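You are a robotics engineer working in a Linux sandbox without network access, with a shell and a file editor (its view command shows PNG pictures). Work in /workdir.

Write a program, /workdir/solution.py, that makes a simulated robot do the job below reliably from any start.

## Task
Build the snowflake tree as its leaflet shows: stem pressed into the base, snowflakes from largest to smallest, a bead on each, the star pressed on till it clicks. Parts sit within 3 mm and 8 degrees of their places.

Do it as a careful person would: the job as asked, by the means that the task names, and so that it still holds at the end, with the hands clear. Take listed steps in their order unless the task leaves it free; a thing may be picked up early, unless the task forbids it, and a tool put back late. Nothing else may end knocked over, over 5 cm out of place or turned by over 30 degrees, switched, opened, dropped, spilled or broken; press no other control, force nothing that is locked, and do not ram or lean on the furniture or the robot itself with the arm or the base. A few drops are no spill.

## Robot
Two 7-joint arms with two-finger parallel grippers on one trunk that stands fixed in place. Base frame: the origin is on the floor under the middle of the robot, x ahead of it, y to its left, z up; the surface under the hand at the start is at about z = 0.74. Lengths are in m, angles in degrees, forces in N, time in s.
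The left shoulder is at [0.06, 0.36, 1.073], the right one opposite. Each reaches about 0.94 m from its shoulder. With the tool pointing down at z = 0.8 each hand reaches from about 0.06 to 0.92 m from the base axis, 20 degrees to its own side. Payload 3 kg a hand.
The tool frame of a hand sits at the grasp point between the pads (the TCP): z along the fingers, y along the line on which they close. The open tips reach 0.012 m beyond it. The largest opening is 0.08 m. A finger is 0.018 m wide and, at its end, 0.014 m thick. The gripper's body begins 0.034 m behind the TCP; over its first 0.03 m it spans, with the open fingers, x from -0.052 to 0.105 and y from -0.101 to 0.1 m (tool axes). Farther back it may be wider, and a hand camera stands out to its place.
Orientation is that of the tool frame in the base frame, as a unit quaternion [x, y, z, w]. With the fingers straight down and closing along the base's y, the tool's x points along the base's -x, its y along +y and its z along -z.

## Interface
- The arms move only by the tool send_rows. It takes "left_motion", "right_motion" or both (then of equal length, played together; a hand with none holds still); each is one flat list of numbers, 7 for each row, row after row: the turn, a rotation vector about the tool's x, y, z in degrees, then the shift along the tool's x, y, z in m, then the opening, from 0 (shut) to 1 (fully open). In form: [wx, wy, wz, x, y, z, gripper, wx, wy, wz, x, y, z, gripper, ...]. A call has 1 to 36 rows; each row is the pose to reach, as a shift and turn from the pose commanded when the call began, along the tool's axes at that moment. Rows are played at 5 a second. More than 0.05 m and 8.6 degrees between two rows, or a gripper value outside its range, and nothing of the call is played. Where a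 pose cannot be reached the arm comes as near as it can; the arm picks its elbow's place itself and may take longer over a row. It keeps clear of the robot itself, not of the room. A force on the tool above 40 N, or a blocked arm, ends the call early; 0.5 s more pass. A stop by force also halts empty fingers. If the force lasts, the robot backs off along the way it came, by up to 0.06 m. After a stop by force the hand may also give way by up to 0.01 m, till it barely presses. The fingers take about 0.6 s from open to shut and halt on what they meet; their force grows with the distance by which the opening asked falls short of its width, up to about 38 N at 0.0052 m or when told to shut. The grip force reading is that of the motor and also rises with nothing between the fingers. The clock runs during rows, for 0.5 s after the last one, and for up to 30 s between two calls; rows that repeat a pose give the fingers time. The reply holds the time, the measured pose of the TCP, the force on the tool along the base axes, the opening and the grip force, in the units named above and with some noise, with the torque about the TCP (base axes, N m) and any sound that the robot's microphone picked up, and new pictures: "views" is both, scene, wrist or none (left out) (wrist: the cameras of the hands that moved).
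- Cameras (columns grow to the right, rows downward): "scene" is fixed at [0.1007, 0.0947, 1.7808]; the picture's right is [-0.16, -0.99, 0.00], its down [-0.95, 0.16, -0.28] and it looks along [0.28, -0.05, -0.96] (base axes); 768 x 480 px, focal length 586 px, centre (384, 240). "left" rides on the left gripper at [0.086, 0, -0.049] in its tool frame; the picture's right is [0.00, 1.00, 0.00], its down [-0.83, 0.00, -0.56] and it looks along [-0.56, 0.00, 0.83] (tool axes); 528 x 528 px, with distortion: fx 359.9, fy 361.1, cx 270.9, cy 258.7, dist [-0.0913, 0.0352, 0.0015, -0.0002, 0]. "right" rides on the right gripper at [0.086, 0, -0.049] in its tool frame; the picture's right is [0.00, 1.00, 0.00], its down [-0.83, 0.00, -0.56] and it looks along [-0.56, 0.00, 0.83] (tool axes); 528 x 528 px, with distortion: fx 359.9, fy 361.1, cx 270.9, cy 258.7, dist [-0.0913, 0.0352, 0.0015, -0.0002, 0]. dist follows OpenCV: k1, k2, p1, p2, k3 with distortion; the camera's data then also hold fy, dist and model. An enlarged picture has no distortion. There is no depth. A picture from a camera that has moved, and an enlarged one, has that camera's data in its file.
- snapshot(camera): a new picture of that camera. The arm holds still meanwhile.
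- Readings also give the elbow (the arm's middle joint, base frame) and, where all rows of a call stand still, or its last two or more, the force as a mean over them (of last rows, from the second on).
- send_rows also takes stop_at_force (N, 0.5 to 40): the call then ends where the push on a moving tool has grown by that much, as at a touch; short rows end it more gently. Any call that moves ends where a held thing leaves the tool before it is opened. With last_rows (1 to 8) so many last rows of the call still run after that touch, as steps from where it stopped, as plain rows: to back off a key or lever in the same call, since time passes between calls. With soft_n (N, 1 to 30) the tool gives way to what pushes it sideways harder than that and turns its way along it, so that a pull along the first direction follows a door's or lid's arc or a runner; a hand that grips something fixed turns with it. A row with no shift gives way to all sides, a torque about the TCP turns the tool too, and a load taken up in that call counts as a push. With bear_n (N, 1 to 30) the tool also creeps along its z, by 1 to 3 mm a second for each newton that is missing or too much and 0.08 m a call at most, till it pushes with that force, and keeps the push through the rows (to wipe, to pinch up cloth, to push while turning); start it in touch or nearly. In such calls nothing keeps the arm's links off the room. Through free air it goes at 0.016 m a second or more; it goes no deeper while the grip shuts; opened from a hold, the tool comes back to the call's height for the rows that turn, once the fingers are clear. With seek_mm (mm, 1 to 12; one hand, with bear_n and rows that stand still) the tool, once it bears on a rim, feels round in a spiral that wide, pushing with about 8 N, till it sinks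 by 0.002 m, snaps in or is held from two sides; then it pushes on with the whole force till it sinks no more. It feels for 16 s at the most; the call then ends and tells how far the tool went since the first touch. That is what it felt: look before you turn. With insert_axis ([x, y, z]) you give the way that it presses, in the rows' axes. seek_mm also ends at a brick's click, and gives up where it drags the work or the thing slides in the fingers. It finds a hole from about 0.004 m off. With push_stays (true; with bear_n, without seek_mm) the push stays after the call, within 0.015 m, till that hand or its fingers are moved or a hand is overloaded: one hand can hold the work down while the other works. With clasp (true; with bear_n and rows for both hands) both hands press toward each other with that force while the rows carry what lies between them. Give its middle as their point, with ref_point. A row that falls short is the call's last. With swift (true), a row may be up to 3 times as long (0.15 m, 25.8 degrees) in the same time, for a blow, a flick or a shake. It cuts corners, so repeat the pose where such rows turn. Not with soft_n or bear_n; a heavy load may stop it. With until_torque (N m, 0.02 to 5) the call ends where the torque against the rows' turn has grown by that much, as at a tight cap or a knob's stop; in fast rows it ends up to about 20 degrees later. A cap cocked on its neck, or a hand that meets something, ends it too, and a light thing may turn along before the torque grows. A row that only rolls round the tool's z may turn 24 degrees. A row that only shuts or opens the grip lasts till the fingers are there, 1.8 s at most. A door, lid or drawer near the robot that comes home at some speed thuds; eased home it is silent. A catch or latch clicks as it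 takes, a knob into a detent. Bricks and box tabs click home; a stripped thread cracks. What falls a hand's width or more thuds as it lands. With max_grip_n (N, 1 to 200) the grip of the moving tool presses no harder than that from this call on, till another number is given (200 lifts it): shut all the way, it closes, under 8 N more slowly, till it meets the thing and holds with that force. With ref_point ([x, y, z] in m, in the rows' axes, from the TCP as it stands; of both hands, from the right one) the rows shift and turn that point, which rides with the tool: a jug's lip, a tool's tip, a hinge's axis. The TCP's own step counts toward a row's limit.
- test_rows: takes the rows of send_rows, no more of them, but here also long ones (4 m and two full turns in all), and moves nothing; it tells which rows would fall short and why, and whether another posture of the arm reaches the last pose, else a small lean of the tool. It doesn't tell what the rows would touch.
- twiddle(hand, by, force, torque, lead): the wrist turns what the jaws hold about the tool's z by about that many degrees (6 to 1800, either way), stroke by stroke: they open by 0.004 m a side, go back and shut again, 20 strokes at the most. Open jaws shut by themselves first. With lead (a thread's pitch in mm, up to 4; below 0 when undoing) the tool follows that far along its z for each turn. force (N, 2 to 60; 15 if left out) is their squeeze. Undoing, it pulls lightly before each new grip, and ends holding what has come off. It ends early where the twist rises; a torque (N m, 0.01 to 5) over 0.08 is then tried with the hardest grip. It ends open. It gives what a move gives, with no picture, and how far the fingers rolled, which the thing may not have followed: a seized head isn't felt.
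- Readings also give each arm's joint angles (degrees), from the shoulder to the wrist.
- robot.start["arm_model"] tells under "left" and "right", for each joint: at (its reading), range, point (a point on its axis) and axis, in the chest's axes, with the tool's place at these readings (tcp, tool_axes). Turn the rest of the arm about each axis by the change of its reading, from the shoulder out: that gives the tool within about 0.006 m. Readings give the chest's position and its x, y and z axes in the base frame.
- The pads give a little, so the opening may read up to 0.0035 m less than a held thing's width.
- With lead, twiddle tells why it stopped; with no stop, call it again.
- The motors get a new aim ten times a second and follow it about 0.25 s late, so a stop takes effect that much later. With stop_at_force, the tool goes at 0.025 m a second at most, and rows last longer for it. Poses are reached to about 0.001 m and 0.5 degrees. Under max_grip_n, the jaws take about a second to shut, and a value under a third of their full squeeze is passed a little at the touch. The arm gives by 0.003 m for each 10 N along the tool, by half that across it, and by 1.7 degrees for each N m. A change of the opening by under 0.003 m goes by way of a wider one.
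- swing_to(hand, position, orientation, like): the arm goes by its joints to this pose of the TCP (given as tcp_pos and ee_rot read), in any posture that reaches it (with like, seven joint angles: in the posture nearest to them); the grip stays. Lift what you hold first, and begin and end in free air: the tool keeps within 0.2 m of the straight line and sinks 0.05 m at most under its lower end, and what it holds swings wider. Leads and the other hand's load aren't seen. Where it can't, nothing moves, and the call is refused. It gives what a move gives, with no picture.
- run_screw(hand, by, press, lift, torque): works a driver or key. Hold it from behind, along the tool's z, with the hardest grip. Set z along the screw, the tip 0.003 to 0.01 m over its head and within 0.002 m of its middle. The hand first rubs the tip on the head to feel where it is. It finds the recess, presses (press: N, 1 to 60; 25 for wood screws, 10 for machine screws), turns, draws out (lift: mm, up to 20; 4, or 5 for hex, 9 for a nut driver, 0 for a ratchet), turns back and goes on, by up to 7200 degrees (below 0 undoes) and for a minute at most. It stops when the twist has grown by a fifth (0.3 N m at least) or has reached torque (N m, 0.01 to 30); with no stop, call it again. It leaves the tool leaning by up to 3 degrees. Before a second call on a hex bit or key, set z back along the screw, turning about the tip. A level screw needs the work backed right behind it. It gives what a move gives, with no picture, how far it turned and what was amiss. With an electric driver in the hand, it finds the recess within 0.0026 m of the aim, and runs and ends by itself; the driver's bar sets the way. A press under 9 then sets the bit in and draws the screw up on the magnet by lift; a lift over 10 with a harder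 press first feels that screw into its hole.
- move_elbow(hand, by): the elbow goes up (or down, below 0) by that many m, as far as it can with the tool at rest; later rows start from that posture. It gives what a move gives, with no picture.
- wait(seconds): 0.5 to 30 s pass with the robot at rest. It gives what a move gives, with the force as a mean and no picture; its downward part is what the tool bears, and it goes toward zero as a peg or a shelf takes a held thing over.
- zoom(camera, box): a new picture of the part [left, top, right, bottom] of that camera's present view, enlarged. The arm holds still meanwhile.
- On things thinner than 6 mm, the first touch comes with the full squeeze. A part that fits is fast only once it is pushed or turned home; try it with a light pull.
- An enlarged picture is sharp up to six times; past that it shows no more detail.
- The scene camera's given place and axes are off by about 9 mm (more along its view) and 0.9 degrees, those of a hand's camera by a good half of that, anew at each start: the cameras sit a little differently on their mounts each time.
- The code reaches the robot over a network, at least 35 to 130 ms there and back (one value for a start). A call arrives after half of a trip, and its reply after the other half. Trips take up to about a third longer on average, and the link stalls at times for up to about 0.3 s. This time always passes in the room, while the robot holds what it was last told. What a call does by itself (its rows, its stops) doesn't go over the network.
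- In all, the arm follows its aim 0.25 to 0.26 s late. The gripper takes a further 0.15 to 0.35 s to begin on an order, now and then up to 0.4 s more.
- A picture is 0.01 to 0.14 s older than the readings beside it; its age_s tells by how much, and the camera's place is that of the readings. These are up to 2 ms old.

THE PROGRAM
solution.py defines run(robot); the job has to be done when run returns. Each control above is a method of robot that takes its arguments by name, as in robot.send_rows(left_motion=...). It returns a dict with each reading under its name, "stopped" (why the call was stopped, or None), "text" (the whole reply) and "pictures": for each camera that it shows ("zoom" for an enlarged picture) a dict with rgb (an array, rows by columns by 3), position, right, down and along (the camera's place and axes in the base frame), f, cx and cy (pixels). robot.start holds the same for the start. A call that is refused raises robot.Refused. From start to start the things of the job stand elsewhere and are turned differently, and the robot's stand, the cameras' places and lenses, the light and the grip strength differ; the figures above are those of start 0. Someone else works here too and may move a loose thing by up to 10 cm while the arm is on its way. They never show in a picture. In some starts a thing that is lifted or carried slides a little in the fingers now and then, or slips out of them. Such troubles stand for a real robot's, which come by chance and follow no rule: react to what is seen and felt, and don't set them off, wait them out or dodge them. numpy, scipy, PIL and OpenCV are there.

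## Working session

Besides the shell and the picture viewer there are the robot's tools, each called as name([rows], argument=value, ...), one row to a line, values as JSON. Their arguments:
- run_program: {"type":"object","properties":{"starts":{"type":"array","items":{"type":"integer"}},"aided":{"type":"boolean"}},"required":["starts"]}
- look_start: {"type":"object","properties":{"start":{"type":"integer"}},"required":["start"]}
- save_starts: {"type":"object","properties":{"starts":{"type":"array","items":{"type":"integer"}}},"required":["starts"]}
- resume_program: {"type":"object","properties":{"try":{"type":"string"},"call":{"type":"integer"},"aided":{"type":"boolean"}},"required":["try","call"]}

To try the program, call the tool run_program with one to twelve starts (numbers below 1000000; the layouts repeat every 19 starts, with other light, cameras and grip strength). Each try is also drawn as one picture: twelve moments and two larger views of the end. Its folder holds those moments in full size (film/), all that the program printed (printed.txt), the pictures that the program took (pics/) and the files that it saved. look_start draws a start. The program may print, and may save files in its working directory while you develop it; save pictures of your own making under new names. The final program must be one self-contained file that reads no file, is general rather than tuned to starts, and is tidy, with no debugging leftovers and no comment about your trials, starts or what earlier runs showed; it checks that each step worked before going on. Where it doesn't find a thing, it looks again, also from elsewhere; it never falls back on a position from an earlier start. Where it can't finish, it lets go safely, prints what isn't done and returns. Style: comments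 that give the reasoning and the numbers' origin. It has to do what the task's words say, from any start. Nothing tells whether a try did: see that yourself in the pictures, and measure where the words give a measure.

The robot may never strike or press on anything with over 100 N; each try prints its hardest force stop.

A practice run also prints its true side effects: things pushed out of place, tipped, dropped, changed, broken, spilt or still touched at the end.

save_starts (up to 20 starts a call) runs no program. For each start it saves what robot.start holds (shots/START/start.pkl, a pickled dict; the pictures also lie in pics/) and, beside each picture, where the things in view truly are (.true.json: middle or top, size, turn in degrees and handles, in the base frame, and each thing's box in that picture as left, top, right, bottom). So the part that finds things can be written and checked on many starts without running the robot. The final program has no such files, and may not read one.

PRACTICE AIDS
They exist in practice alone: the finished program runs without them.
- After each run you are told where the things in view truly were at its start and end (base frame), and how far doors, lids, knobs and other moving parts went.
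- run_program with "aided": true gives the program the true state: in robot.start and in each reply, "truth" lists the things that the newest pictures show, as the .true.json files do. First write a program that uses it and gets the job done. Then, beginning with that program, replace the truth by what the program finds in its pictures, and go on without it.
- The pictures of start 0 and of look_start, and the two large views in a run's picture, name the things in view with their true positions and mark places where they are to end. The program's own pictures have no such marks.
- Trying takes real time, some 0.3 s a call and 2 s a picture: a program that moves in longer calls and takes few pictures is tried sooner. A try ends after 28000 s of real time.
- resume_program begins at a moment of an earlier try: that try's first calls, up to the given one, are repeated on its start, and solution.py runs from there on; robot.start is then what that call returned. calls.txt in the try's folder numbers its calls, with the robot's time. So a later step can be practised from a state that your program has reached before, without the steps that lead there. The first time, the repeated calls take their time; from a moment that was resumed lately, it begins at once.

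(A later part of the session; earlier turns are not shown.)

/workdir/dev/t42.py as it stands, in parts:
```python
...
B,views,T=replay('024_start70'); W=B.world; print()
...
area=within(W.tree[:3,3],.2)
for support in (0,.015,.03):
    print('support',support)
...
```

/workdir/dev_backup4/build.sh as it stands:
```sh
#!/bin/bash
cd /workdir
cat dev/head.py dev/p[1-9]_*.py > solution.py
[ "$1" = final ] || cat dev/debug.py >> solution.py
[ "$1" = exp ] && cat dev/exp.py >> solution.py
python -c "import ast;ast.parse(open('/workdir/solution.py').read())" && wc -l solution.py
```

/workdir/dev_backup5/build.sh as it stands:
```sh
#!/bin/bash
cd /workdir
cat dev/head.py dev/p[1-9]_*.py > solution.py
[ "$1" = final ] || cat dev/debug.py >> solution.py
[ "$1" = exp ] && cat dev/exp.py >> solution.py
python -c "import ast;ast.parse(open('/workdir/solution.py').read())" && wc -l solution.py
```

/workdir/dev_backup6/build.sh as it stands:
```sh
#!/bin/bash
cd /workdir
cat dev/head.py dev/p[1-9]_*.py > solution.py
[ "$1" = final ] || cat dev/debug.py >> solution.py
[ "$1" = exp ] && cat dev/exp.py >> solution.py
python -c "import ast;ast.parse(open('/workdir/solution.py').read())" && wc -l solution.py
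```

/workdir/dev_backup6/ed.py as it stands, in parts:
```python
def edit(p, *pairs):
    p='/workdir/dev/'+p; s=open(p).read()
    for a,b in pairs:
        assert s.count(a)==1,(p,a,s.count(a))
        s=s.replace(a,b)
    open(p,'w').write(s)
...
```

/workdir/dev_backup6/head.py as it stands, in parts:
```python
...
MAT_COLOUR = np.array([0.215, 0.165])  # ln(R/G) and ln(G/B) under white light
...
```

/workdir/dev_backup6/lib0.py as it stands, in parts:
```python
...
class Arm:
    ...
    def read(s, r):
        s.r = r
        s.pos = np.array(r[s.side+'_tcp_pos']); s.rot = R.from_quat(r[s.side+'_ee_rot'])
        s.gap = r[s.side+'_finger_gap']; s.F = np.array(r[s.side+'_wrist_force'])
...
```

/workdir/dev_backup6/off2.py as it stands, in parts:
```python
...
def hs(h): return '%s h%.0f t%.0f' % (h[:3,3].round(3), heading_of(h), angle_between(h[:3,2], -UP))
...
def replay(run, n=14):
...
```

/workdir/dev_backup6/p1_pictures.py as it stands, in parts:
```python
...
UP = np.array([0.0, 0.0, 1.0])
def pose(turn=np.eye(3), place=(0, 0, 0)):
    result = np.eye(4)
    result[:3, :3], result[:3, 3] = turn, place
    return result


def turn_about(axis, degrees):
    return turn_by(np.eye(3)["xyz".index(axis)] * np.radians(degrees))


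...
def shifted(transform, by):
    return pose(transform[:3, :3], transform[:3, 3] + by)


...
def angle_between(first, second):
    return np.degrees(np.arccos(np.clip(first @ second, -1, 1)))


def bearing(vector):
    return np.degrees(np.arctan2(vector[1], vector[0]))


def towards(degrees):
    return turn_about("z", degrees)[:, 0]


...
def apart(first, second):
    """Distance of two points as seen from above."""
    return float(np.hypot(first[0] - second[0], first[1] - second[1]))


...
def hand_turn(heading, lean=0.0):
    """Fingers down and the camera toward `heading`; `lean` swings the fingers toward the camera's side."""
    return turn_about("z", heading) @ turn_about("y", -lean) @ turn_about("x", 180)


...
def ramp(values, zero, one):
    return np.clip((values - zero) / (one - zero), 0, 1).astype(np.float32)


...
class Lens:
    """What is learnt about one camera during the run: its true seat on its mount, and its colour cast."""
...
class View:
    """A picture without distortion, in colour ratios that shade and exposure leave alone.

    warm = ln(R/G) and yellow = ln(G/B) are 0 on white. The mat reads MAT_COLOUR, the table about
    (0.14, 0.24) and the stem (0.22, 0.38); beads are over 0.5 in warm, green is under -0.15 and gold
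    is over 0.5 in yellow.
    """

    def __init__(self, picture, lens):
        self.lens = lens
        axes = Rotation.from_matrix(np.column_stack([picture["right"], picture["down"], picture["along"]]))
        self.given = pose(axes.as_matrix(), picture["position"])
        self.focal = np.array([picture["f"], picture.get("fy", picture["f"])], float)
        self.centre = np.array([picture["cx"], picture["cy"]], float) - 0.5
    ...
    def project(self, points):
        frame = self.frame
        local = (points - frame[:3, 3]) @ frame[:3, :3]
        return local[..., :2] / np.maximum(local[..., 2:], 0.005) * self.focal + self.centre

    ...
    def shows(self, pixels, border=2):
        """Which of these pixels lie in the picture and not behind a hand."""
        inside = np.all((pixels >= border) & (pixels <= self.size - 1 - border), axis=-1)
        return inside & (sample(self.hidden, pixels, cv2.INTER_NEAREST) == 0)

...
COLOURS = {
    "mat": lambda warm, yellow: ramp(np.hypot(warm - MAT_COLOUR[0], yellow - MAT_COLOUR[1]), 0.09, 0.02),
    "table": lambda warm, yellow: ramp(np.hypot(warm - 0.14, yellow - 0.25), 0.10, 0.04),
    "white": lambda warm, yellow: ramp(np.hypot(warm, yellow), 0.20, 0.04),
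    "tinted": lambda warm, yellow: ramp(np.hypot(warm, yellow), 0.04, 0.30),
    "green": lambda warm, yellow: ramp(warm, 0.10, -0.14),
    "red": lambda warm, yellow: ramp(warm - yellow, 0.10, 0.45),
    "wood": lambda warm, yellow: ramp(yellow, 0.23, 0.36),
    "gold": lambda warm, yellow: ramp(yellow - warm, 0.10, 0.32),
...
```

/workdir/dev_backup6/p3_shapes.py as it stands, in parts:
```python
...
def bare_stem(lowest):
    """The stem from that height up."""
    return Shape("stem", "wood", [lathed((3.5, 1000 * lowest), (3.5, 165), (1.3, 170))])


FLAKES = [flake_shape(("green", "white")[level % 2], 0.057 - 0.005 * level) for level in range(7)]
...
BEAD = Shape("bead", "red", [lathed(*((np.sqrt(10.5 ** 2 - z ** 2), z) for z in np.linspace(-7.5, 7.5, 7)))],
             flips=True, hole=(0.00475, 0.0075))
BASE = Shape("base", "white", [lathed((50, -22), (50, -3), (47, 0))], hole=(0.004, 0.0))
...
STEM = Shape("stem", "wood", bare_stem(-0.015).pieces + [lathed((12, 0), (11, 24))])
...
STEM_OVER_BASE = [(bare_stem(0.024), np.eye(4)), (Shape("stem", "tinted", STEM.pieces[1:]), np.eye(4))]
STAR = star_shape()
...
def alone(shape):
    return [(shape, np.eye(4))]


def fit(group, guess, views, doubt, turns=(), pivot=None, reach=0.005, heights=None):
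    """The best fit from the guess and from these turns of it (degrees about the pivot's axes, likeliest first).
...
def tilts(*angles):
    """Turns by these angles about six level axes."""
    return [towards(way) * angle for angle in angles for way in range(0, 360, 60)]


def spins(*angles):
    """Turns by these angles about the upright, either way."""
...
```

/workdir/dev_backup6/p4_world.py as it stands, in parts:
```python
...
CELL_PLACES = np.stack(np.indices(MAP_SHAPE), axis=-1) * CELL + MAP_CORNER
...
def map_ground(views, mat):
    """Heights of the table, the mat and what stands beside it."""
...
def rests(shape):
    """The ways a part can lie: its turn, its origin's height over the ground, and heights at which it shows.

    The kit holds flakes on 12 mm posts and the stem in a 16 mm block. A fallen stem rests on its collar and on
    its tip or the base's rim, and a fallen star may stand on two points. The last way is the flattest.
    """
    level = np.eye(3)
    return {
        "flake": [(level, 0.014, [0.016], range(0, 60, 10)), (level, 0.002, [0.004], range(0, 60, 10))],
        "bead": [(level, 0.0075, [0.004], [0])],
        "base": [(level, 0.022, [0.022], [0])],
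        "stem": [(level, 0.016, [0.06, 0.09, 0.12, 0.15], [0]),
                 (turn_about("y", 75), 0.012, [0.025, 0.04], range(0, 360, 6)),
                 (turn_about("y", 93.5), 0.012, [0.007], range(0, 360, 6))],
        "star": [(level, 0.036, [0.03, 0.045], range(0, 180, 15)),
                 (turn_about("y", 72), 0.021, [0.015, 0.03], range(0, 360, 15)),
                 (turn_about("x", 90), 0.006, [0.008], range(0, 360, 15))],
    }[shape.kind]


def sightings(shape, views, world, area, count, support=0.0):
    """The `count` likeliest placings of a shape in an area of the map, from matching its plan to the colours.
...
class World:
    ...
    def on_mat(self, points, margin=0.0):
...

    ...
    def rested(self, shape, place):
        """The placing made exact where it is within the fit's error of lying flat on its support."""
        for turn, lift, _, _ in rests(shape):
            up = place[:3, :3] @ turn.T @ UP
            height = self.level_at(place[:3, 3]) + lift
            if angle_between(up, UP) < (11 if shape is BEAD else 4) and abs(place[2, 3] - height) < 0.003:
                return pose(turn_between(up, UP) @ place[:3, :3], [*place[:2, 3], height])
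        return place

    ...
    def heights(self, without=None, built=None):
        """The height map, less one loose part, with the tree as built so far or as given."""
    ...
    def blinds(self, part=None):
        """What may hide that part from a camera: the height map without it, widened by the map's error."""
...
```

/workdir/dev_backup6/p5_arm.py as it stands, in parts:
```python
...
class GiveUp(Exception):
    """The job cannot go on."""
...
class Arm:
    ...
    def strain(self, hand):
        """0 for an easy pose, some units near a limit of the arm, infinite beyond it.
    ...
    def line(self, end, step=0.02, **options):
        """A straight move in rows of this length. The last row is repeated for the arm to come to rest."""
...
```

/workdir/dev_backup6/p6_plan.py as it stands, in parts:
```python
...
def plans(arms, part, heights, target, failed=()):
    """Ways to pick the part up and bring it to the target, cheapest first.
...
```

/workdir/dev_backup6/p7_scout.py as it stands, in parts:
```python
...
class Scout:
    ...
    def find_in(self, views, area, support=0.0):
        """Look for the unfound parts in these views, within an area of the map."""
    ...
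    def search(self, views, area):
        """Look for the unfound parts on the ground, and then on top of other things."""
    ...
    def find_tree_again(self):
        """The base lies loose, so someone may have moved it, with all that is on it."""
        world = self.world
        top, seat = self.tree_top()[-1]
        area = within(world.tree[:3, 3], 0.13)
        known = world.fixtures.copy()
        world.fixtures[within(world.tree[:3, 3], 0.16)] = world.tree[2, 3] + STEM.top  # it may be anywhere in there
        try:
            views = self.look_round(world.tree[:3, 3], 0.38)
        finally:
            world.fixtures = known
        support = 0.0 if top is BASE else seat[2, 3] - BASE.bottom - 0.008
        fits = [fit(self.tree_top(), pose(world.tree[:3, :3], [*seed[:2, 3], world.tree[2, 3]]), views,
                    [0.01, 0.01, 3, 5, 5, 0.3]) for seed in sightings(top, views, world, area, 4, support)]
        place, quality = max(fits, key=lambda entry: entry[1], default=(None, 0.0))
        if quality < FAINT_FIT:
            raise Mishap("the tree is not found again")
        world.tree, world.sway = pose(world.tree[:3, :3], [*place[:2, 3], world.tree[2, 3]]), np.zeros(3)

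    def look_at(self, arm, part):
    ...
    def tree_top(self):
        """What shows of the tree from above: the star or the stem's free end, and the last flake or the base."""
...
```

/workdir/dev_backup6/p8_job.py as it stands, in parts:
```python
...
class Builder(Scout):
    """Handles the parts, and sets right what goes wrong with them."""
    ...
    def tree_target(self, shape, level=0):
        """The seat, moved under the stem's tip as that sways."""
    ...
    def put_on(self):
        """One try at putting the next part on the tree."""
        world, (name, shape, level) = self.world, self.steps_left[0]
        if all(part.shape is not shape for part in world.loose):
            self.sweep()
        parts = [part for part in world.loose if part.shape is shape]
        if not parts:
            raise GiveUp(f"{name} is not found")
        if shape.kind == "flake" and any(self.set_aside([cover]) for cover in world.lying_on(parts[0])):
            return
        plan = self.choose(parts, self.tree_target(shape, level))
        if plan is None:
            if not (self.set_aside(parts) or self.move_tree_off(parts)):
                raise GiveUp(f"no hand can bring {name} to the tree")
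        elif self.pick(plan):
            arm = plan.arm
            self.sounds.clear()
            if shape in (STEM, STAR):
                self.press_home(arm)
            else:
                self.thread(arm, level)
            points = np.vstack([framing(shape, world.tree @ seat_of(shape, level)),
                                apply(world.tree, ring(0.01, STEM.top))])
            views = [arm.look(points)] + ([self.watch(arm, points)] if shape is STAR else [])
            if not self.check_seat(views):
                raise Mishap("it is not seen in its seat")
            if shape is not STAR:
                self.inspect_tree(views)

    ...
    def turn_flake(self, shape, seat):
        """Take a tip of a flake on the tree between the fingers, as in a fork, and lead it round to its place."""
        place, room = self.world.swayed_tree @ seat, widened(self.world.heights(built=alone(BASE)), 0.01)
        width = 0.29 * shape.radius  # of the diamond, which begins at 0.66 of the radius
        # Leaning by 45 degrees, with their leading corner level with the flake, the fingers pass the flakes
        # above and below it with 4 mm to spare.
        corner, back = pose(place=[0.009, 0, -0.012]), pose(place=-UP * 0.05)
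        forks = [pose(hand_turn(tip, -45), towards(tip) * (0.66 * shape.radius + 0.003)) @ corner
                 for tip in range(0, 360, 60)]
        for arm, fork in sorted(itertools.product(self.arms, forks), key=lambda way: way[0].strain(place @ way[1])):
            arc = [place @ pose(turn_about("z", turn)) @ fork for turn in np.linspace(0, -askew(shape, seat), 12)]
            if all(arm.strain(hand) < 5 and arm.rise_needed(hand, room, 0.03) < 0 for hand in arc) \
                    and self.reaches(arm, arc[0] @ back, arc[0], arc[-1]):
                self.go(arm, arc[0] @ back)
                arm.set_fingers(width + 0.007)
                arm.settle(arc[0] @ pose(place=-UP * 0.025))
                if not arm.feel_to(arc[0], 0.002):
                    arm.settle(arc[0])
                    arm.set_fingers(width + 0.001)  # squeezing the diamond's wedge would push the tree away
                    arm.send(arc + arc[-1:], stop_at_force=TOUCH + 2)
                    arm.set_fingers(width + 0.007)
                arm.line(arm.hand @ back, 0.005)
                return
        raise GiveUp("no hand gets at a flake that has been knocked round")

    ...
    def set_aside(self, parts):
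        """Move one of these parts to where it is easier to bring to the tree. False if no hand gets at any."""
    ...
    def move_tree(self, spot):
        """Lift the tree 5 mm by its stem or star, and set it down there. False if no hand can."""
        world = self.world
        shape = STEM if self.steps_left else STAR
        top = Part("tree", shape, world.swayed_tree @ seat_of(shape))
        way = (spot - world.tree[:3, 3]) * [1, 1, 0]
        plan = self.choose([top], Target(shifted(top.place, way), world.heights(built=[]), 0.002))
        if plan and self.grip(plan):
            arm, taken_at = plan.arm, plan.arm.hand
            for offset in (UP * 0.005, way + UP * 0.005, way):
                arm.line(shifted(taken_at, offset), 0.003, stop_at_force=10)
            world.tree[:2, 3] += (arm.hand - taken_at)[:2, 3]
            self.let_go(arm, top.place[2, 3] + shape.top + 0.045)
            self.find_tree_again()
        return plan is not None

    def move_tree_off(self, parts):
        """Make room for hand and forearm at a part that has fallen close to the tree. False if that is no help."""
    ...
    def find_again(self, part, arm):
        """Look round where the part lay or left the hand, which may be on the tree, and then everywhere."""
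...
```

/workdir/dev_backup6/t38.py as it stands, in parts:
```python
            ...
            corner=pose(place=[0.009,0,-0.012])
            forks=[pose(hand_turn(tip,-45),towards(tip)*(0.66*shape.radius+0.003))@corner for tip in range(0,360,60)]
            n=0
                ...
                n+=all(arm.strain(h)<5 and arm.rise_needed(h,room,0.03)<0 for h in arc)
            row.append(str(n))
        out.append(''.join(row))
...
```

```bash
cd /workdir; cat > dev/t43.py <<'E'
# wood colour candidates on dumps of stem fits and inspect_tree fits
exec(open('/workdir/dev/off2.py').read())
def load(f):
    d=pickle.load(open(f,'rb')); vs=[]
    for v in d['views']:
        rgb=cv2.imdecode(v['jpg'],1); lens=Lens(); lens.cast=v['cast']; F=v['frame']
        w=View(dict(rgb=rgb,right=F[:3,0],down=F[:3,1],along=F[:3,2],position=F[:3,3],f=v['focal'][0],fy=v['focal'][1],cx=v['centre'][0]+.5,cy=v['centre'][1]+.5),lens)
        w.hidden=np.unpackbits(v['hidden'])[:rgb.shape[0]*rgb.shape[1]].reshape(rgb.shape[:2]); vs.append(w)
    return d,vs
C={'old':lambda w,y: ramp(y,.23,.36),
   'low':lambda w,y: ramp(y,.19,.33),
   'lowg':lambda w,y: ramp(y,.19,.33)*ramp(w,.02,.12),
   'mix':lambda w,y: np.minimum(ramp(y,.19,.31),ramp(w+y,.39,.53)),
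   'mix2':lambda w,y: np.minimum(ramp(y,.20,.32),ramp(w+y,.40,.55))}
if __name__=='__main__' and 't43' in sys.argv[0]:
  R={}
  for log in sorted(glob.glob('runs/02[0-4]*/log.txt'))+sorted(glob.glob('runs/01[5-9]*/log.txt')):
    n=0
    for m in _re.finditer(r'fit(\d+) (\w+) stem q',open(log).read()):
        f=log[:-7]+'d%s.pkl'%m[1]; who=m[2]
        if not os.path.exists(f): continue
        if who=='inspect_tree':
            n+=1
            if n%5: continue
        d,vs=load(f); T=[t for t in d['truth'] if 'stem' in t['name']]
        if not T or who not in ('inspect','is_still_there','inspect_load','check_seat','inspect_tree'): continue
        T=T[0]
        if who=='inspect_tree':
            k=sum('bead' in t['name'] and apart(t['centre'],T['centre'])<.006 for t in d['truth']); group=alone(bare_stem(min(.15,.045+.019*k)))
        else: group={'inspect_load':STEM_OVER_BASE,'check_seat':alone(bare_stem(.024))}.get(who,alone(STEM))
        row=[]
        for c in C:
            COLOURS['wood']=C[c]
            for v in vs: v.scores.clear()
            p,q=fit(group,d['guess'],vs,d['doubt'],(),d['pivot'],d['reach'])
            row.append((q,1e3*apart(p[:3,3]+p[:3,2]*.0775,T['centre'])))
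        if max(r[0] for r in row)>.15: R.setdefault((who,'lying' if T['tilt']>45 else 'up'),[]).append(row)
  for k,r in R.items():
    r=np.array(r); print(k,len(r))
    for i,c in enumerate(C): print('   %-5s q min %.2f p10 %.2f mean %.2f | err mean %.2f max %.2f'%(c,r[:,i,0].min(),np.percentile(r[:,i,0],10),r[:,i,0].mean(),r[:,i,1].mean(),r[:,i,1].max()))
E
time python dev/t43.py
```

```text
('inspect', 'up') 51
   old   q min 0.66 p10 0.72 mean 0.80 | err mean 0.62 max 3.67
   low   q min 0.60 p10 0.69 mean 0.77 | err mean 0.64 max 5.83
   lowg  q min 0.60 p10 0.69 mean 0.77 | err mean 0.64 max 5.90
   mix   q min 0.65 p10 0.71 mean 0.80 | err mean 0.63 max 5.97
   mix2  q min 0.66 p10 0.72 mean 0.81 | err mean 0.61 max 5.54
('is_still_there', 'up') 43
   old   q min 0.70 p10 0.77 mean 0.83 | err mean 1.00 max 6.25
   low   q min 0.62 p10 0.75 mean 0.81 | err mean 0.95 max 8.36
   lowg  q min 0.62 p10 0.75 mean 0.81 | err mean 0.95 max 8.23
   mix   q min 0.65 p10 0.74 mean 0.82 | err mean 1.05 max 8.41
   mix2  q min 0.71 p10 0.75 mean 0.83 | err mean 1.04 max 7.67
('inspect', 'lying') 15
   old   q min 0.58 p10 0.68 mean 0.83 | err mean 3.85 max 19.33
   low   q min 0.66 p10 0.71 mean 0.82 | err mean 3.14 max 19.74
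   lowg  q min 0.66 p10 0.71 mean 0.82 | err mean 3.14 max 19.74
   mix   q min 0.60 p10 0.68 mean 0.82 | err mean 3.26 max 18.93
   mix2  q min 0.60 p10 0.65 mean 0.82 | err mean 4.23 max 18.96
('is_still_there', 'lying') 9
   old   q min 0.45 p10 0.47 mean 0.74 | err mean 2.83 max 19.09
   low   q min 0.57 p10 0.65 mean 0.79 | err mean 2.79 max 19.07
   lowg  q min 0.57 p10 0.65 mean 0.79 | err mean 2.79 max 19.07
   mix   q min 0.56 p10 0.64 mean 0.74 | err mean 2.80 max 19.14
   mix2  q min 0.51 p10 0.61 mean 0.74 | err mean 2.81 max 19.14
('inspect_load', 'up') 115
   old   q min 0.32 p10 0.68 mean 0.89 | err mean 1.13 max 9.96
   low   q min 0.45 p10 0.67 mean 0.88 | err mean 1.11 max 9.61
   lowg  q min 0.45 p10 0.68 mean 0.88 | err mean 1.11 max 9.61
   mix   q min 0.45 p10 0.68 mean 0.88 | err mean 1.12 max 9.61
   mix2  q min 0.46 p10 0.68 mean 0.88 | err mean 1.12 max 9.69
('check_seat', 'up') 40
   old   q min 0.90 p10 0.92 mean 0.96 | err mean 1.19 max 5.91
   low   q min 0.89 p10 0.93 mean 0.96 | err mean 1.03 max 4.65
   lowg  q min 0.89 p10 0.93 mean 0.96 | err mean 1.05 max 4.65
   mix   q min 0.89 p10 0.93 mean 0.96 | err mean 1.18 max 4.77
   mix2  q min 0.89 p10 0.93 mean 0.97 | err mean 1.14 max 5.27
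('inspect_tree', 'up') 220
   old   q min 0.06 p10 0.63 mean 0.83 | err mean 0.90 max 4.07
   low   q min 0.18 p10 0.65 mean 0.83 | err mean 0.88 max 4.28
   lowg  q min 0.38 p10 0.67 mean 0.87 | err mean 0.85 max 4.22
   mix   q min 0.17 p10 0.64 mean 0.86 | err mean 0.87 max 3.95
   mix2  q min 0.00 p10 0.64 mean 0.86 | err mean 0.87 max 3.88
real	1m48.466s
user	1m46.706s
sys	0m1.420s
```

```bash
cd /workdir; python - <<'E'
s=open('dev/t43.py').read()
a=s.index("C={"); b=s.index("if __name__")
s=s[:a]+"""C={'old':lambda w,y: ramp(y,.23,.36),
   'lowg':lambda w,y: ramp(y,.19,.33)*ramp(w,.02,.12),
   'mixg':lambda w,y: np.minimum(ramp(y,.19,.31),ramp(w+y,.39,.53)),
   'sumg':lambda w,y: ramp(y+np.minimum(w,MAT_COLOUR[0]),.39,.53),
   'sum2':lambda w,y: ramp(y+np.minimum(w,MAT_COLOUR[0]),.40,.55)*ramp(w,.02,.12)}
C['mixg']=lambda w,y: np.minimum(ramp(y,.19,.31),ramp(w+y,.39,.53))*ramp(w,.02,.12)
"""+s[b:]
open('dev/t43.py','w').write(s)
s=open('dev/t42.py').read()
s=s[:s.index('for support in')].replace("off2.py","t43.py")+"""
for c in C:
    COLOURS['wood']=C[c]
    for v in vs+views: v.scores.clear()
    for support in (0,.015):
        seeds=sightings(STEM,vs,W,area,4,support)
        print(c,support,['%.2f'%fit(alone(STEM),s,vs,[20,20,20,5,5,6],tilts(15) if support else (),heights=W.blinds())[1] for s in seeds])
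"""
open('dev/t42.py','w').write(s)
E
(python dev/t42.py > /tmp/t42.out 2>&1 &) ; python dev/t43.py; cat /tmp/t42.out
```

```text
('inspect', 'up') 51
   old   q min 0.66 p10 0.72 mean 0.80 | err mean 0.62 max 3.67
   lowg  q min 0.60 p10 0.69 mean 0.77 | err mean 0.64 max 5.90
   mixg  q min 0.65 p10 0.71 mean 0.80 | err mean 0.63 max 5.97
   sumg  q min 0.68 p10 0.72 mean 0.80 | err mean 0.62 max 6.06
   sum2  q min 0.67 p10 0.74 mean 0.82 | err mean 0.62 max 6.28
('is_still_there', 'up') 43
   old   q min 0.70 p10 0.77 mean 0.83 | err mean 1.00 max 6.25
   lowg  q min 0.62 p10 0.75 mean 0.81 | err mean 0.95 max 8.23
   mixg  q min 0.65 p10 0.74 mean 0.82 | err mean 1.05 max 8.41
   sumg  q min 0.70 p10 0.74 mean 0.82 | err mean 1.05 max 8.64
   sum2  q min 0.74 p10 0.77 mean 0.84 | err mean 1.07 max 8.65
('inspect', 'lying') 15
   old   q min 0.58 p10 0.68 mean 0.83 | err mean 3.85 max 19.33
   lowg  q min 0.66 p10 0.71 mean 0.82 | err mean 3.14 max 19.74
   mixg  q min 0.60 p10 0.68 mean 0.82 | err mean 3.26 max 18.93
   sumg  q min 0.65 p10 0.69 mean 0.82 | err mean 3.23 max 18.79
   sum2  q min 0.59 p10 0.65 mean 0.81 | err mean 4.23 max 19.01
('is_still_there', 'lying') 9
   old   q min 0.45 p10 0.47 mean 0.74 | err mean 2.83 max 19.09
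   lowg  q min 0.57 p10 0.65 mean 0.79 | err mean 2.79 max 19.07
   mixg  q min 0.56 p10 0.64 mean 0.74 | err mean 2.80 max 19.14
   sumg  q min 0.54 p10 0.64 mean 0.74 | err mean 2.82 max 19.14
   sum2  q min 0.49 p10 0.60 mean 0.74 | err mean 2.81 max 19.13
('inspect_load', 'up') 115
   old   q min 0.32 p10 0.68 mean 0.89 | err mean 1.13 max 9.96
   lowg  q min 0.45 p10 0.68 mean 0.88 | err mean 1.11 max 9.61
   mixg  q min 0.46 p10 0.69 mean 0.88 | err mean 1.12 max 9.61
   sumg  q min 0.45 p10 0.68 mean 0.88 | err mean 1.11 max 9.61
   sum2  q min 0.46 p10 0.68 mean 0.89 | err mean 1.12 max 9.69
('check_seat', 'up') 40
   old   q min 0.90 p10 0.92 mean 0.96 | err mean 1.19 max 5.91
   lowg  q min 0.89 p10 0.93 mean 0.96 | err mean 1.05 max 4.65
   mixg  q min 0.89 p10 0.93 mean 0.96 | err mean 1.18 max 4.77
   sumg  q min 0.90 p10 0.94 mean 0.96 | err mean 1.19 max 4.77
   sum2  q min 0.89 p10 0.94 mean 0.97 | err mean 1.12 max 5.32
('inspect_tree', 'up') 220
   old   q min 0.06 p10 0.63 mean 0.83 | err mean 0.90 max 4.07
   lowg  q min 0.38 p10 0.67 mean 0.87 | err mean 0.85 max 4.22
   mixg  q min 0.17 p10 0.64 mean 0.87 | err mean 0.87 max 3.92
   sumg  q min 0.17 p10 0.64 mean 0.86 | err mean 0.87 max 3.93
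   sum2  q min 0.00 p10 0.63 mean 0.86 | err mean 0.87 max 3.88
mat [ 0.5508 -0.1284  0.7514] 0.03 q 0.93 
[]
old 0 ['0.00', '0.00', '0.13', '0.00']
old 0.015 ['0.24', '0.09', '0.00', '0.00']
lowg 0 ['0.42', '0.39', '0.33', '0.25']
lowg 0.015 ['0.60', '0.43', '0.00', '0.11']
mixg 0 ['0.15', '0.44', '0.21', '0.00']
mixg 0.015 ['0.47', '0.20', '0.00', '0.47']
sumg 0 ['0.17', '0.41', '0.22', '0.00']
sumg 0.015 ['0.49', '0.17', '0.00', '0.00']
sum2 0 ['0.07', '0.30', '0.13', '0.00']
sum2 0.015 ['0.30', '0.00', '0.08', '0.00']
```

```bash
cd /workdir; cat dev/ed.py; python - <<'E'
exec(open('dev/ed.py').read())
edit('p1_pictures.py',
 ('''"wood": lambda warm, yellow: ramp(yellow, 0.23, 0.36),''','''"wood": lambda warm, yellow: ramp(yellow, 0.19, 0.33) * ramp(warm, 0.02, 0.12),'''),
 ('''    (0.14, 0.24) and the stem (0.22, 0.38); beads are over 0.5 in warm, green is under -0.15 and gold
    is over 0.5 in yellow.''','''    (0.14, 0.24) and the stem (0.22, 0.38), or 0.28 in yellow where it lies in full light. Beads are over 0.5
    in warm, green is under -0.15, and gold is over 0.5 in yellow.'''))
edit('p4_world.py',
 ('''    The kit holds flakes on 12 mm posts and the stem in a 16 mm block. A fallen stem rests on its collar and on
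    its tip or the base's rim, and a fallen star may stand on two points. The last way is the flattest.''',
  '''    The kit holds flakes on 12 mm posts and the stem in a 16 mm block. A fallen stem may have its shaft or its
    collar on the base, and a fallen star may stand on two points. The last way is the flattest.'''),
 ('''                 (turn_about("y", 93.5),''','''                 (turn_about("y", 99), 0.034, [0.02], range(0, 360, 6)),
                 (turn_about("y", 93.5),'''),
 ('''            if angle_between(up, UP) < (11 if shape is BEAD else 4) and abs(place[2, 3] - height) < 0.003:''',
  '''            if angle_between(up, UP) < doubt and abs(place[2, 3] - height) < 0.003:'''),
 ('''        for turn, lift, _, _ in rests(shape):
            up =''','''        doubt = {"bead": 11, "stem": 2}.get(shape.kind, 4)
        for turn, lift, _, _ in rests(shape):
            up ='''))
edit('p7_scout.py',
 ('''        fits = [fit(self.tree_top(), pose(world.tree[:3, :3], [*seed[:2, 3], world.tree[2, 3]]), views,
                    [0.01, 0.01, 3, 5, 5, 0.3]) for seed in sightings(top, views, world, area, 4, support)]''',
  '''        fits = [fit(self.tree_top(), pose(world.tree[:3, :3], [*seed[:2, 3], world.tree[2, 3]]), views,
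                    [0.01, 0.01, 8, 5, 5, 0.3], spins(10, 20, 30) if top.step else ())
                for seed in sightings(top, views, world, area, 4, support)]'''),
 ('''        world.tree, world.sway = pose(world.tree[:3, :3], [*place[:2, 3], world.tree[2, 3]]), np.zeros(3)
''','''        turn = turn_about("z", bearing(place[:3, 0]) - bearing(world.tree[:3, 0]))
        world.built = [(shape, pose(turn) @ seat if shape.step else seat) for shape, seat in world.built]
        world.tree[:2, 3], world.sway = place[:2, 3], np.zeros(3)
'''))
edit('p8_job.py',
 ('''        """Lift the tree 5 mm by its stem or star, and set it down there. False if no hand can."""''',
  '''        """Lift the tree by its stem or star, and set it down there. False if no hand can."""'''),
 ('''            for offset in (UP * 0.005, way + UP * 0.005, way):
                arm.line(shifted(taken_at, offset), 0.003, stop_at_force=10)
''','''            for offset in (0 * way, way):  # it may hang aslant, and must not drag its rim over the mat
                arm.line(shifted(taken_at, offset + UP * 0.018), 0.003, stop_at_force=10)
            arm.line(shifted(arm.hand, UP * (taken_at - arm.hand)[2, 3]), 0.002, stop_at_force=6)
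'''),
 ('''            if not (self.set_aside(parts) or self.move_tree_off(parts)):
                raise GiveUp(f"no hand can bring {name} to the tree")
''','''            if not (self.set_aside(parts) or self.move_tree_off(parts)):
                print(f"{name}: no hand gets at it as it seems to lie")
                self.find_again(parts[0], self.arms[0])
'''),
 ('''        # Leaning by 45 degrees, with their leading corner level with the flake, the fingers pass the flakes
        # above and below it with 4 mm to spare.
''','''        # Leaning by 45 degrees, with their leading corner level with the flake, the fingers pass the flakes
        # above and below it with 4 mm to spare. At the lowest one, 40 degrees keep the camera off the posts.
'''),
 ('''        forks = [pose(hand_turn(tip, -45), towards(tip) * (0.66 * shape.radius + 0.003)) @ corner
                 for tip in range(0, 360, 60)]
        for arm, fork in sorted(itertools.product(self.arms, forks), key=lambda way: way[0].strain(place @ way[1])):
''','''        ways = [(lean, arm, pose(hand_turn(tip, -lean), towards(tip) * (0.66 * shape.radius + 0.003)) @ corner)
                for lean in (45, 40) for arm in self.arms for tip in range(0, 360, 60)]
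        for _, arm, fork in sorted(ways, key=lambda way: (-way[0], way[1].strain(place @ way[2]))):
'''))
s=open('dev/t38.py').read()
s=s.replace("forks=[pose(hand_turn(tip,-45),towards(tip)*(0.66*shape.radius+0.003))@corner for tip in range(0,360,60)]","forks=[pose(hand_turn(tip,-l),towards(tip)*(0.66*shape.radius+0.003))@corner for tip in range(0,360,60) for l in (45,40)]").replace("row.append(str(n))","row.append(str(min(n,9)))")
open('dev/t38.py','w').write(s)
s=open('dev/t42.py').read(); s=s[:s.index('for c in C')]+"""
for s in sightings(STEM,vs,W,area,4,0):
    p,q=fit(alone(STEM),s,vs,[20,20,20,5,5,6],heights=W.blinds()); print(p[:3,3],angle_between(p[:3,2],UP),bearing(p[:3,2]),q)
B.search(vs,area); print(B.unfound,W.loose[-1].place[:3,2:].T)
print([(p.arm.side,hs(p.hand),round(p.cost,1)) for p in plans(B.arms,W.loose[-1],W.heights(W.loose[-1]),B.tree_target(STEM))[:3]])
"""; open('dev/t42.py','w').write(s)
E
(python dev/t42.py > /tmp/t42.out 2>&1 &); python dev/t38.py 0 1 2 3 4 5 6 7 8 9 10 12 13 14 15 16 18; cat /tmp/t42.out
```

```text
def edit(p, *pairs):
    p='/workdir/dev/'+p; s=open(p).read()
    for a,b in pairs:
        assert s.count(a)==1,(p,a,s.count(a))
        s=s.replace(a,b)
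    open(p,'w').write(s)
def between(p, a, b, new):
    p='/workdir/dev/'+p; s=open(p).read(); i=s.index(a); j=s.index(b,i+1) if b else len(s)
    open(p,'w').write(s[:i]+new+s[j:])
0 [0.49 0.02] ['6976', '8899', '9998', '9999', '9999', '9999', '9999']
1 [ 0.69 -0.13] ['3533', '5586', '7766', '6798', '8866', '7899', '9988']
2 [ 0.64 -0.03] ['3422', '3444', '6744', '5556', '7876', '8987', '8987']
3 [0.74 0.02] ['4543', '4455', '7788', '6687', '9999', '7899', '9999']
4 [0.64 0.02] ['2333', '4443', '4455', '6555', '6788', '8898', '7798']
5 [0.54 0.02] ['2663', '6876', '6886', '7876', '6897', '7876', '7898']
6 [ 0.69 -0.03] ['2433', '4575', '5665', '6885', '7776', '8998', '9997']
7 [ 0.69 -0.03] ['2433', '4575', '5665', '6885', '7776', '8997', '9997']
8 [ 0.59 -0.08] ['2563', '5554', '5686', '6654', '7797', '8876', '7999']
9 [ 0.69 -0.08] ['3432', '5585', '5665', '5687', '8877', '8998', '8988']
10 [0.59 0.02] ['2752', '4444', '5884', '4444', '6885', '6566', '7997']
12 [0.59 0.07] ['2532', '4455', '6865', '4566', '7987', '6788', '9997']
13 [ 0.59 -0.13] ['3543', '7665', '7765', '7887', '8897', '8898', '9999']
14 [ 0.54 -0.03] ['4665', '6676', '7986', '6787', '7996', '6787', '9998']
15 [0.49 0.02] ['6976', '8899', '9998', '9999', '9999', '9999', '9999']
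16 [ 0.69 -0.08] ['3332', '5585', '5655', '5687', '8877', '8999', '8988']
18 [0.49 0.07] ['5787', '8898', '8998', '8899', '8998', '8899', '9999']
```

```bash
cd /workdir; sleep 20; cat /tmp/t42.out; cat > dev/t44.py <<'E'
exec(open('/workdir/dev/off2.py').read())
for run in sys.argv[1:]:
    run=os.path.basename(run)
    try: B,views,T=replay(run)
    except Exception as e: print(run,'replay failed',repr(e)[:60]); continue
    W=B.world; W.ground=map_ground(views,W.mat)
    B.unfound=[("base", BASE), ("stem", STEM)]
    B.find_in(views[:], W.on_mat(CELL_PLACES,0.15))
    if B.unfound: print(run,B.unfound); continue
    p=W.loose[0].place; q=fit(alone(STEM),p,[v for v in views if v.shows(v.project(p[:3,3]))],[1,1,1,1,1,1],heights=W.blinds(W.loose[0]))[1]
    print(run,'stem - base',((p-W.tree)[:3,3]*1e3).round(1),'tilt %.1f q %.2f'%(angle_between(p[:3,2],UP),q),flush=True)
E
(python dev/t44.py runs/02[34]* > /tmp/a.out 2>&1 &) ; python dev/t44.py runs/02[012]* ; sleep 15; cat /tmp/a.out
```

```text
020_start9 replay failed TypeError('cannot unpack non-iterable int object')
mat [0.5991 0.0208 0.7512] 0.05 q 0.93 021_start23 stem - base [ -39.7 -150.1   -6. ] tilt 0.0 q 0.75
mat [ 0.5992 -0.03    0.7514] 0.14 q 0.86 021_start30 stem - base [ -39.4 -149.8   -6. ] tilt 0.0 q 0.69
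mat [0.4496 0.0203 0.7513] 0.04 q 0.92 021_start34 stem - base [ -39.9 -150.    -6. ] tilt 0.0 q 0.68
mat [0.5495 0.0201 0.7509] 0.17 q 0.89 021_start36 stem - base [ -39.4 -149.9   -6. ] tilt 0.0 q 0.71
mat [0.4487 0.0693 0.7512] 0.07 q 0.90 021_start37 stem - base [ -39.6 -149.9   -6. ] tilt 0.0 q 0.72
mat [ 0.6503 -0.0795  0.7514] -0.02 q 0.88 021_start47 stem - base [ -39.8 -150.    -6. ] tilt 0.0 q 0.73
mat [ 0.5495 -0.1293  0.751 ] -0.00 q 0.92 022_start13 stem - base [ -40.1 -150.2   -6. ] tilt 0.0 q 0.68
mat [0.5991 0.0209 0.7511] 0.07 q 0.92 022_start23 stem - base [ -39.8 -149.9   -6. ] tilt 0.0 q 0.73
mat [0.5494 0.0202 0.7513] 0.14 q 0.88 022_start36 stem - base [ -39.6 -149.9   -6. ] tilt 0.0 q 0.74
mat [0.4486 0.0692 0.751 ] 0.07 q 0.90 022_start37 stem - base [ -39.7 -149.7   -6. ] tilt 0.0 q 0.71
mat [ 0.6503 -0.0796  0.7515] -0.01 q 0.89 022_start47 stem - base [ -40.  -149.9   -6. ] tilt 0.0 q 0.74
mat [ 0.55   -0.08    0.7514] -0.03 q 0.92 022_start8 stem - base [ -40. -150.   -6.] tilt 0.0 q 0.72
mat [0.5498 0.0197 0.751 ] 0.01 q 0.89 023_start55 stem - base [ -39.8 -150.2   -6. ] tilt 0.0 q 0.73
mat [0.4489 0.0711 0.7513] 0.11 q 0.89 023_start56 stem - base [ -39.5 -150.3   -6. ] tilt 0.0 q 0.68
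mat [0.5999 0.0209 0.7512] 0.00 q 0.93 023_start61 stem - base [ -39.7 -150.2   -6. ] tilt 0.0 q 0.69
mat [ 0.6494 -0.0793  0.7513] -0.04 q 0.88 023_start66 stem - base [ -40.1 -150.2   -6. ] tilt 0.0 q 0.72
mat [ 0.5992 -0.0295  0.7514] 0.02 q 0.87 023_start68 stem - base [ -39.9 -150.    -6. ] tilt 0.0 q 0.72
mat [0.5494 0.0202 0.7515] -0.02 q 0.88 023_start74 stem - base [ -39.9 -150.    -6. ] tilt 0.0 q 0.73
mat [0.5991 0.0209 0.7512] 0.08 q 0.93 024_start23 stem - base [ -39.6 -150.1   -6. ] tilt 0.0 q 0.73
mat [0.5495 0.0201 0.7512] 0.07 q 0.89 024_start36 stem - base [ -39.7 -149.9   -6. ] tilt 0.0 q 0.74
mat [0.4487 0.0693 0.7513] 0.05 q 0.89 024_start37 stem - base [ -39.6 -149.9   -6. ] tilt 0.0 q 0.71
mat [ 0.6503 -0.0796  0.7517] -0.02 q 0.88 024_start47 stem - base [ -39.7 -149.9   -6. ] tilt 0.0 q 0.73
mat [ 0.5508 -0.1284  0.7514] 0.03 q 0.93 024_start70 stem - base [ -39.6 -149.8   -6. ] tilt 0.0 q 0.73
mat [ 0.55   -0.08    0.7512] -0.01 q 0.90 024_start8 stem - base [ -40. -150.   -6.] tilt 0.0 q 0.72
```

```bash
cd /workdir; cat /tmp/t42.out; ps aux | grep t42 | head -3; tail -8 dev/t42.py
```

```text
mat [ 0.5508 -0.1284  0.7514] 0.03 q 0.93 
[]
[ 0.6034 -0.1026  0.7861] 96.89034079097078 82.52365774585653 0.5324675324675324
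[ 0.6036 -0.1026  0.7798] 91.77096111226561 82.72643575685281 0.42394822006472493
[0.6224 0.0446 0.785 ] 94.4664678371364 -97.4100711075973 0.24193827046564043
[ 0.6091 -0.1066  0.7693] 90.11528205680841 85.02183614426995 0.3873325213154689
[] [[ 0.1292  0.9843 -0.12  ]
 [ 0.6034 -0.1026  0.7861]]
[('right', '[ 0.615 -0.014  0.784] h-97 t8', np.float64(10.9)), ('left', '[ 0.615 -0.014  0.784] h83 t8', np.float64(11.2)), ('right', '[ 0.615 -0.013  0.784] h-97 t12', np.float64(11.4))]
agent     5374  0.0  0.0   4320  2652 ?        S    06:17   0:00 grep t42
    arm.hide_in(v); vs.append(v)
area=within(W.tree[:3,3],.2)


for s in sightings(STEM,vs,W,area,4,0):
    p,q=fit(alone(STEM),s,vs,[20,20,20,5,5,6],heights=W.blinds()); print(p[:3,3],angle_between(p[:3,2],UP),bearing(p[:3,2]),q)
B.search(vs,area); print(B.unfound,W.loose[-1].place[:3,2:].T)
print([(p.arm.side,hs(p.hand),round(p.cost,1)) for p in plans(B.arms,W.loose[-1],W.heights(W.loose[-1]),B.tree_target(STEM))[:3]])
```

```bash
cd /workdir; cat >> dev/debug.py <<'E'
_ch = Builder.choose
def _choose(self, parts, target):
    r = _ch(self, parts, target)
    if r is None:
        w = self.world; ix = lambda s: (FLAKES + [BEAD, BASE, STEM, STAR]).index(s)
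        _pk.dump(dict(mat=w.mat, ground=w.ground, fixtures=w.fixtures, tree=w.tree, sway=w.sway, loose=[(p.name, ix(p.shape), p.place) for p in w.loose],
                      built=[(ix(s), seat) for s, seat in w.built], parts=[(p.name, ix(p.shape), p.place) for p in parts], seat=target.seat), open('none%d.pkl' % _S['calls'], 'wb'))
    return r
Builder.choose = _choose
E
awk 'length>120' dev/p*.py; dev/build.sh exp
```

```text
2252 solution.py
```

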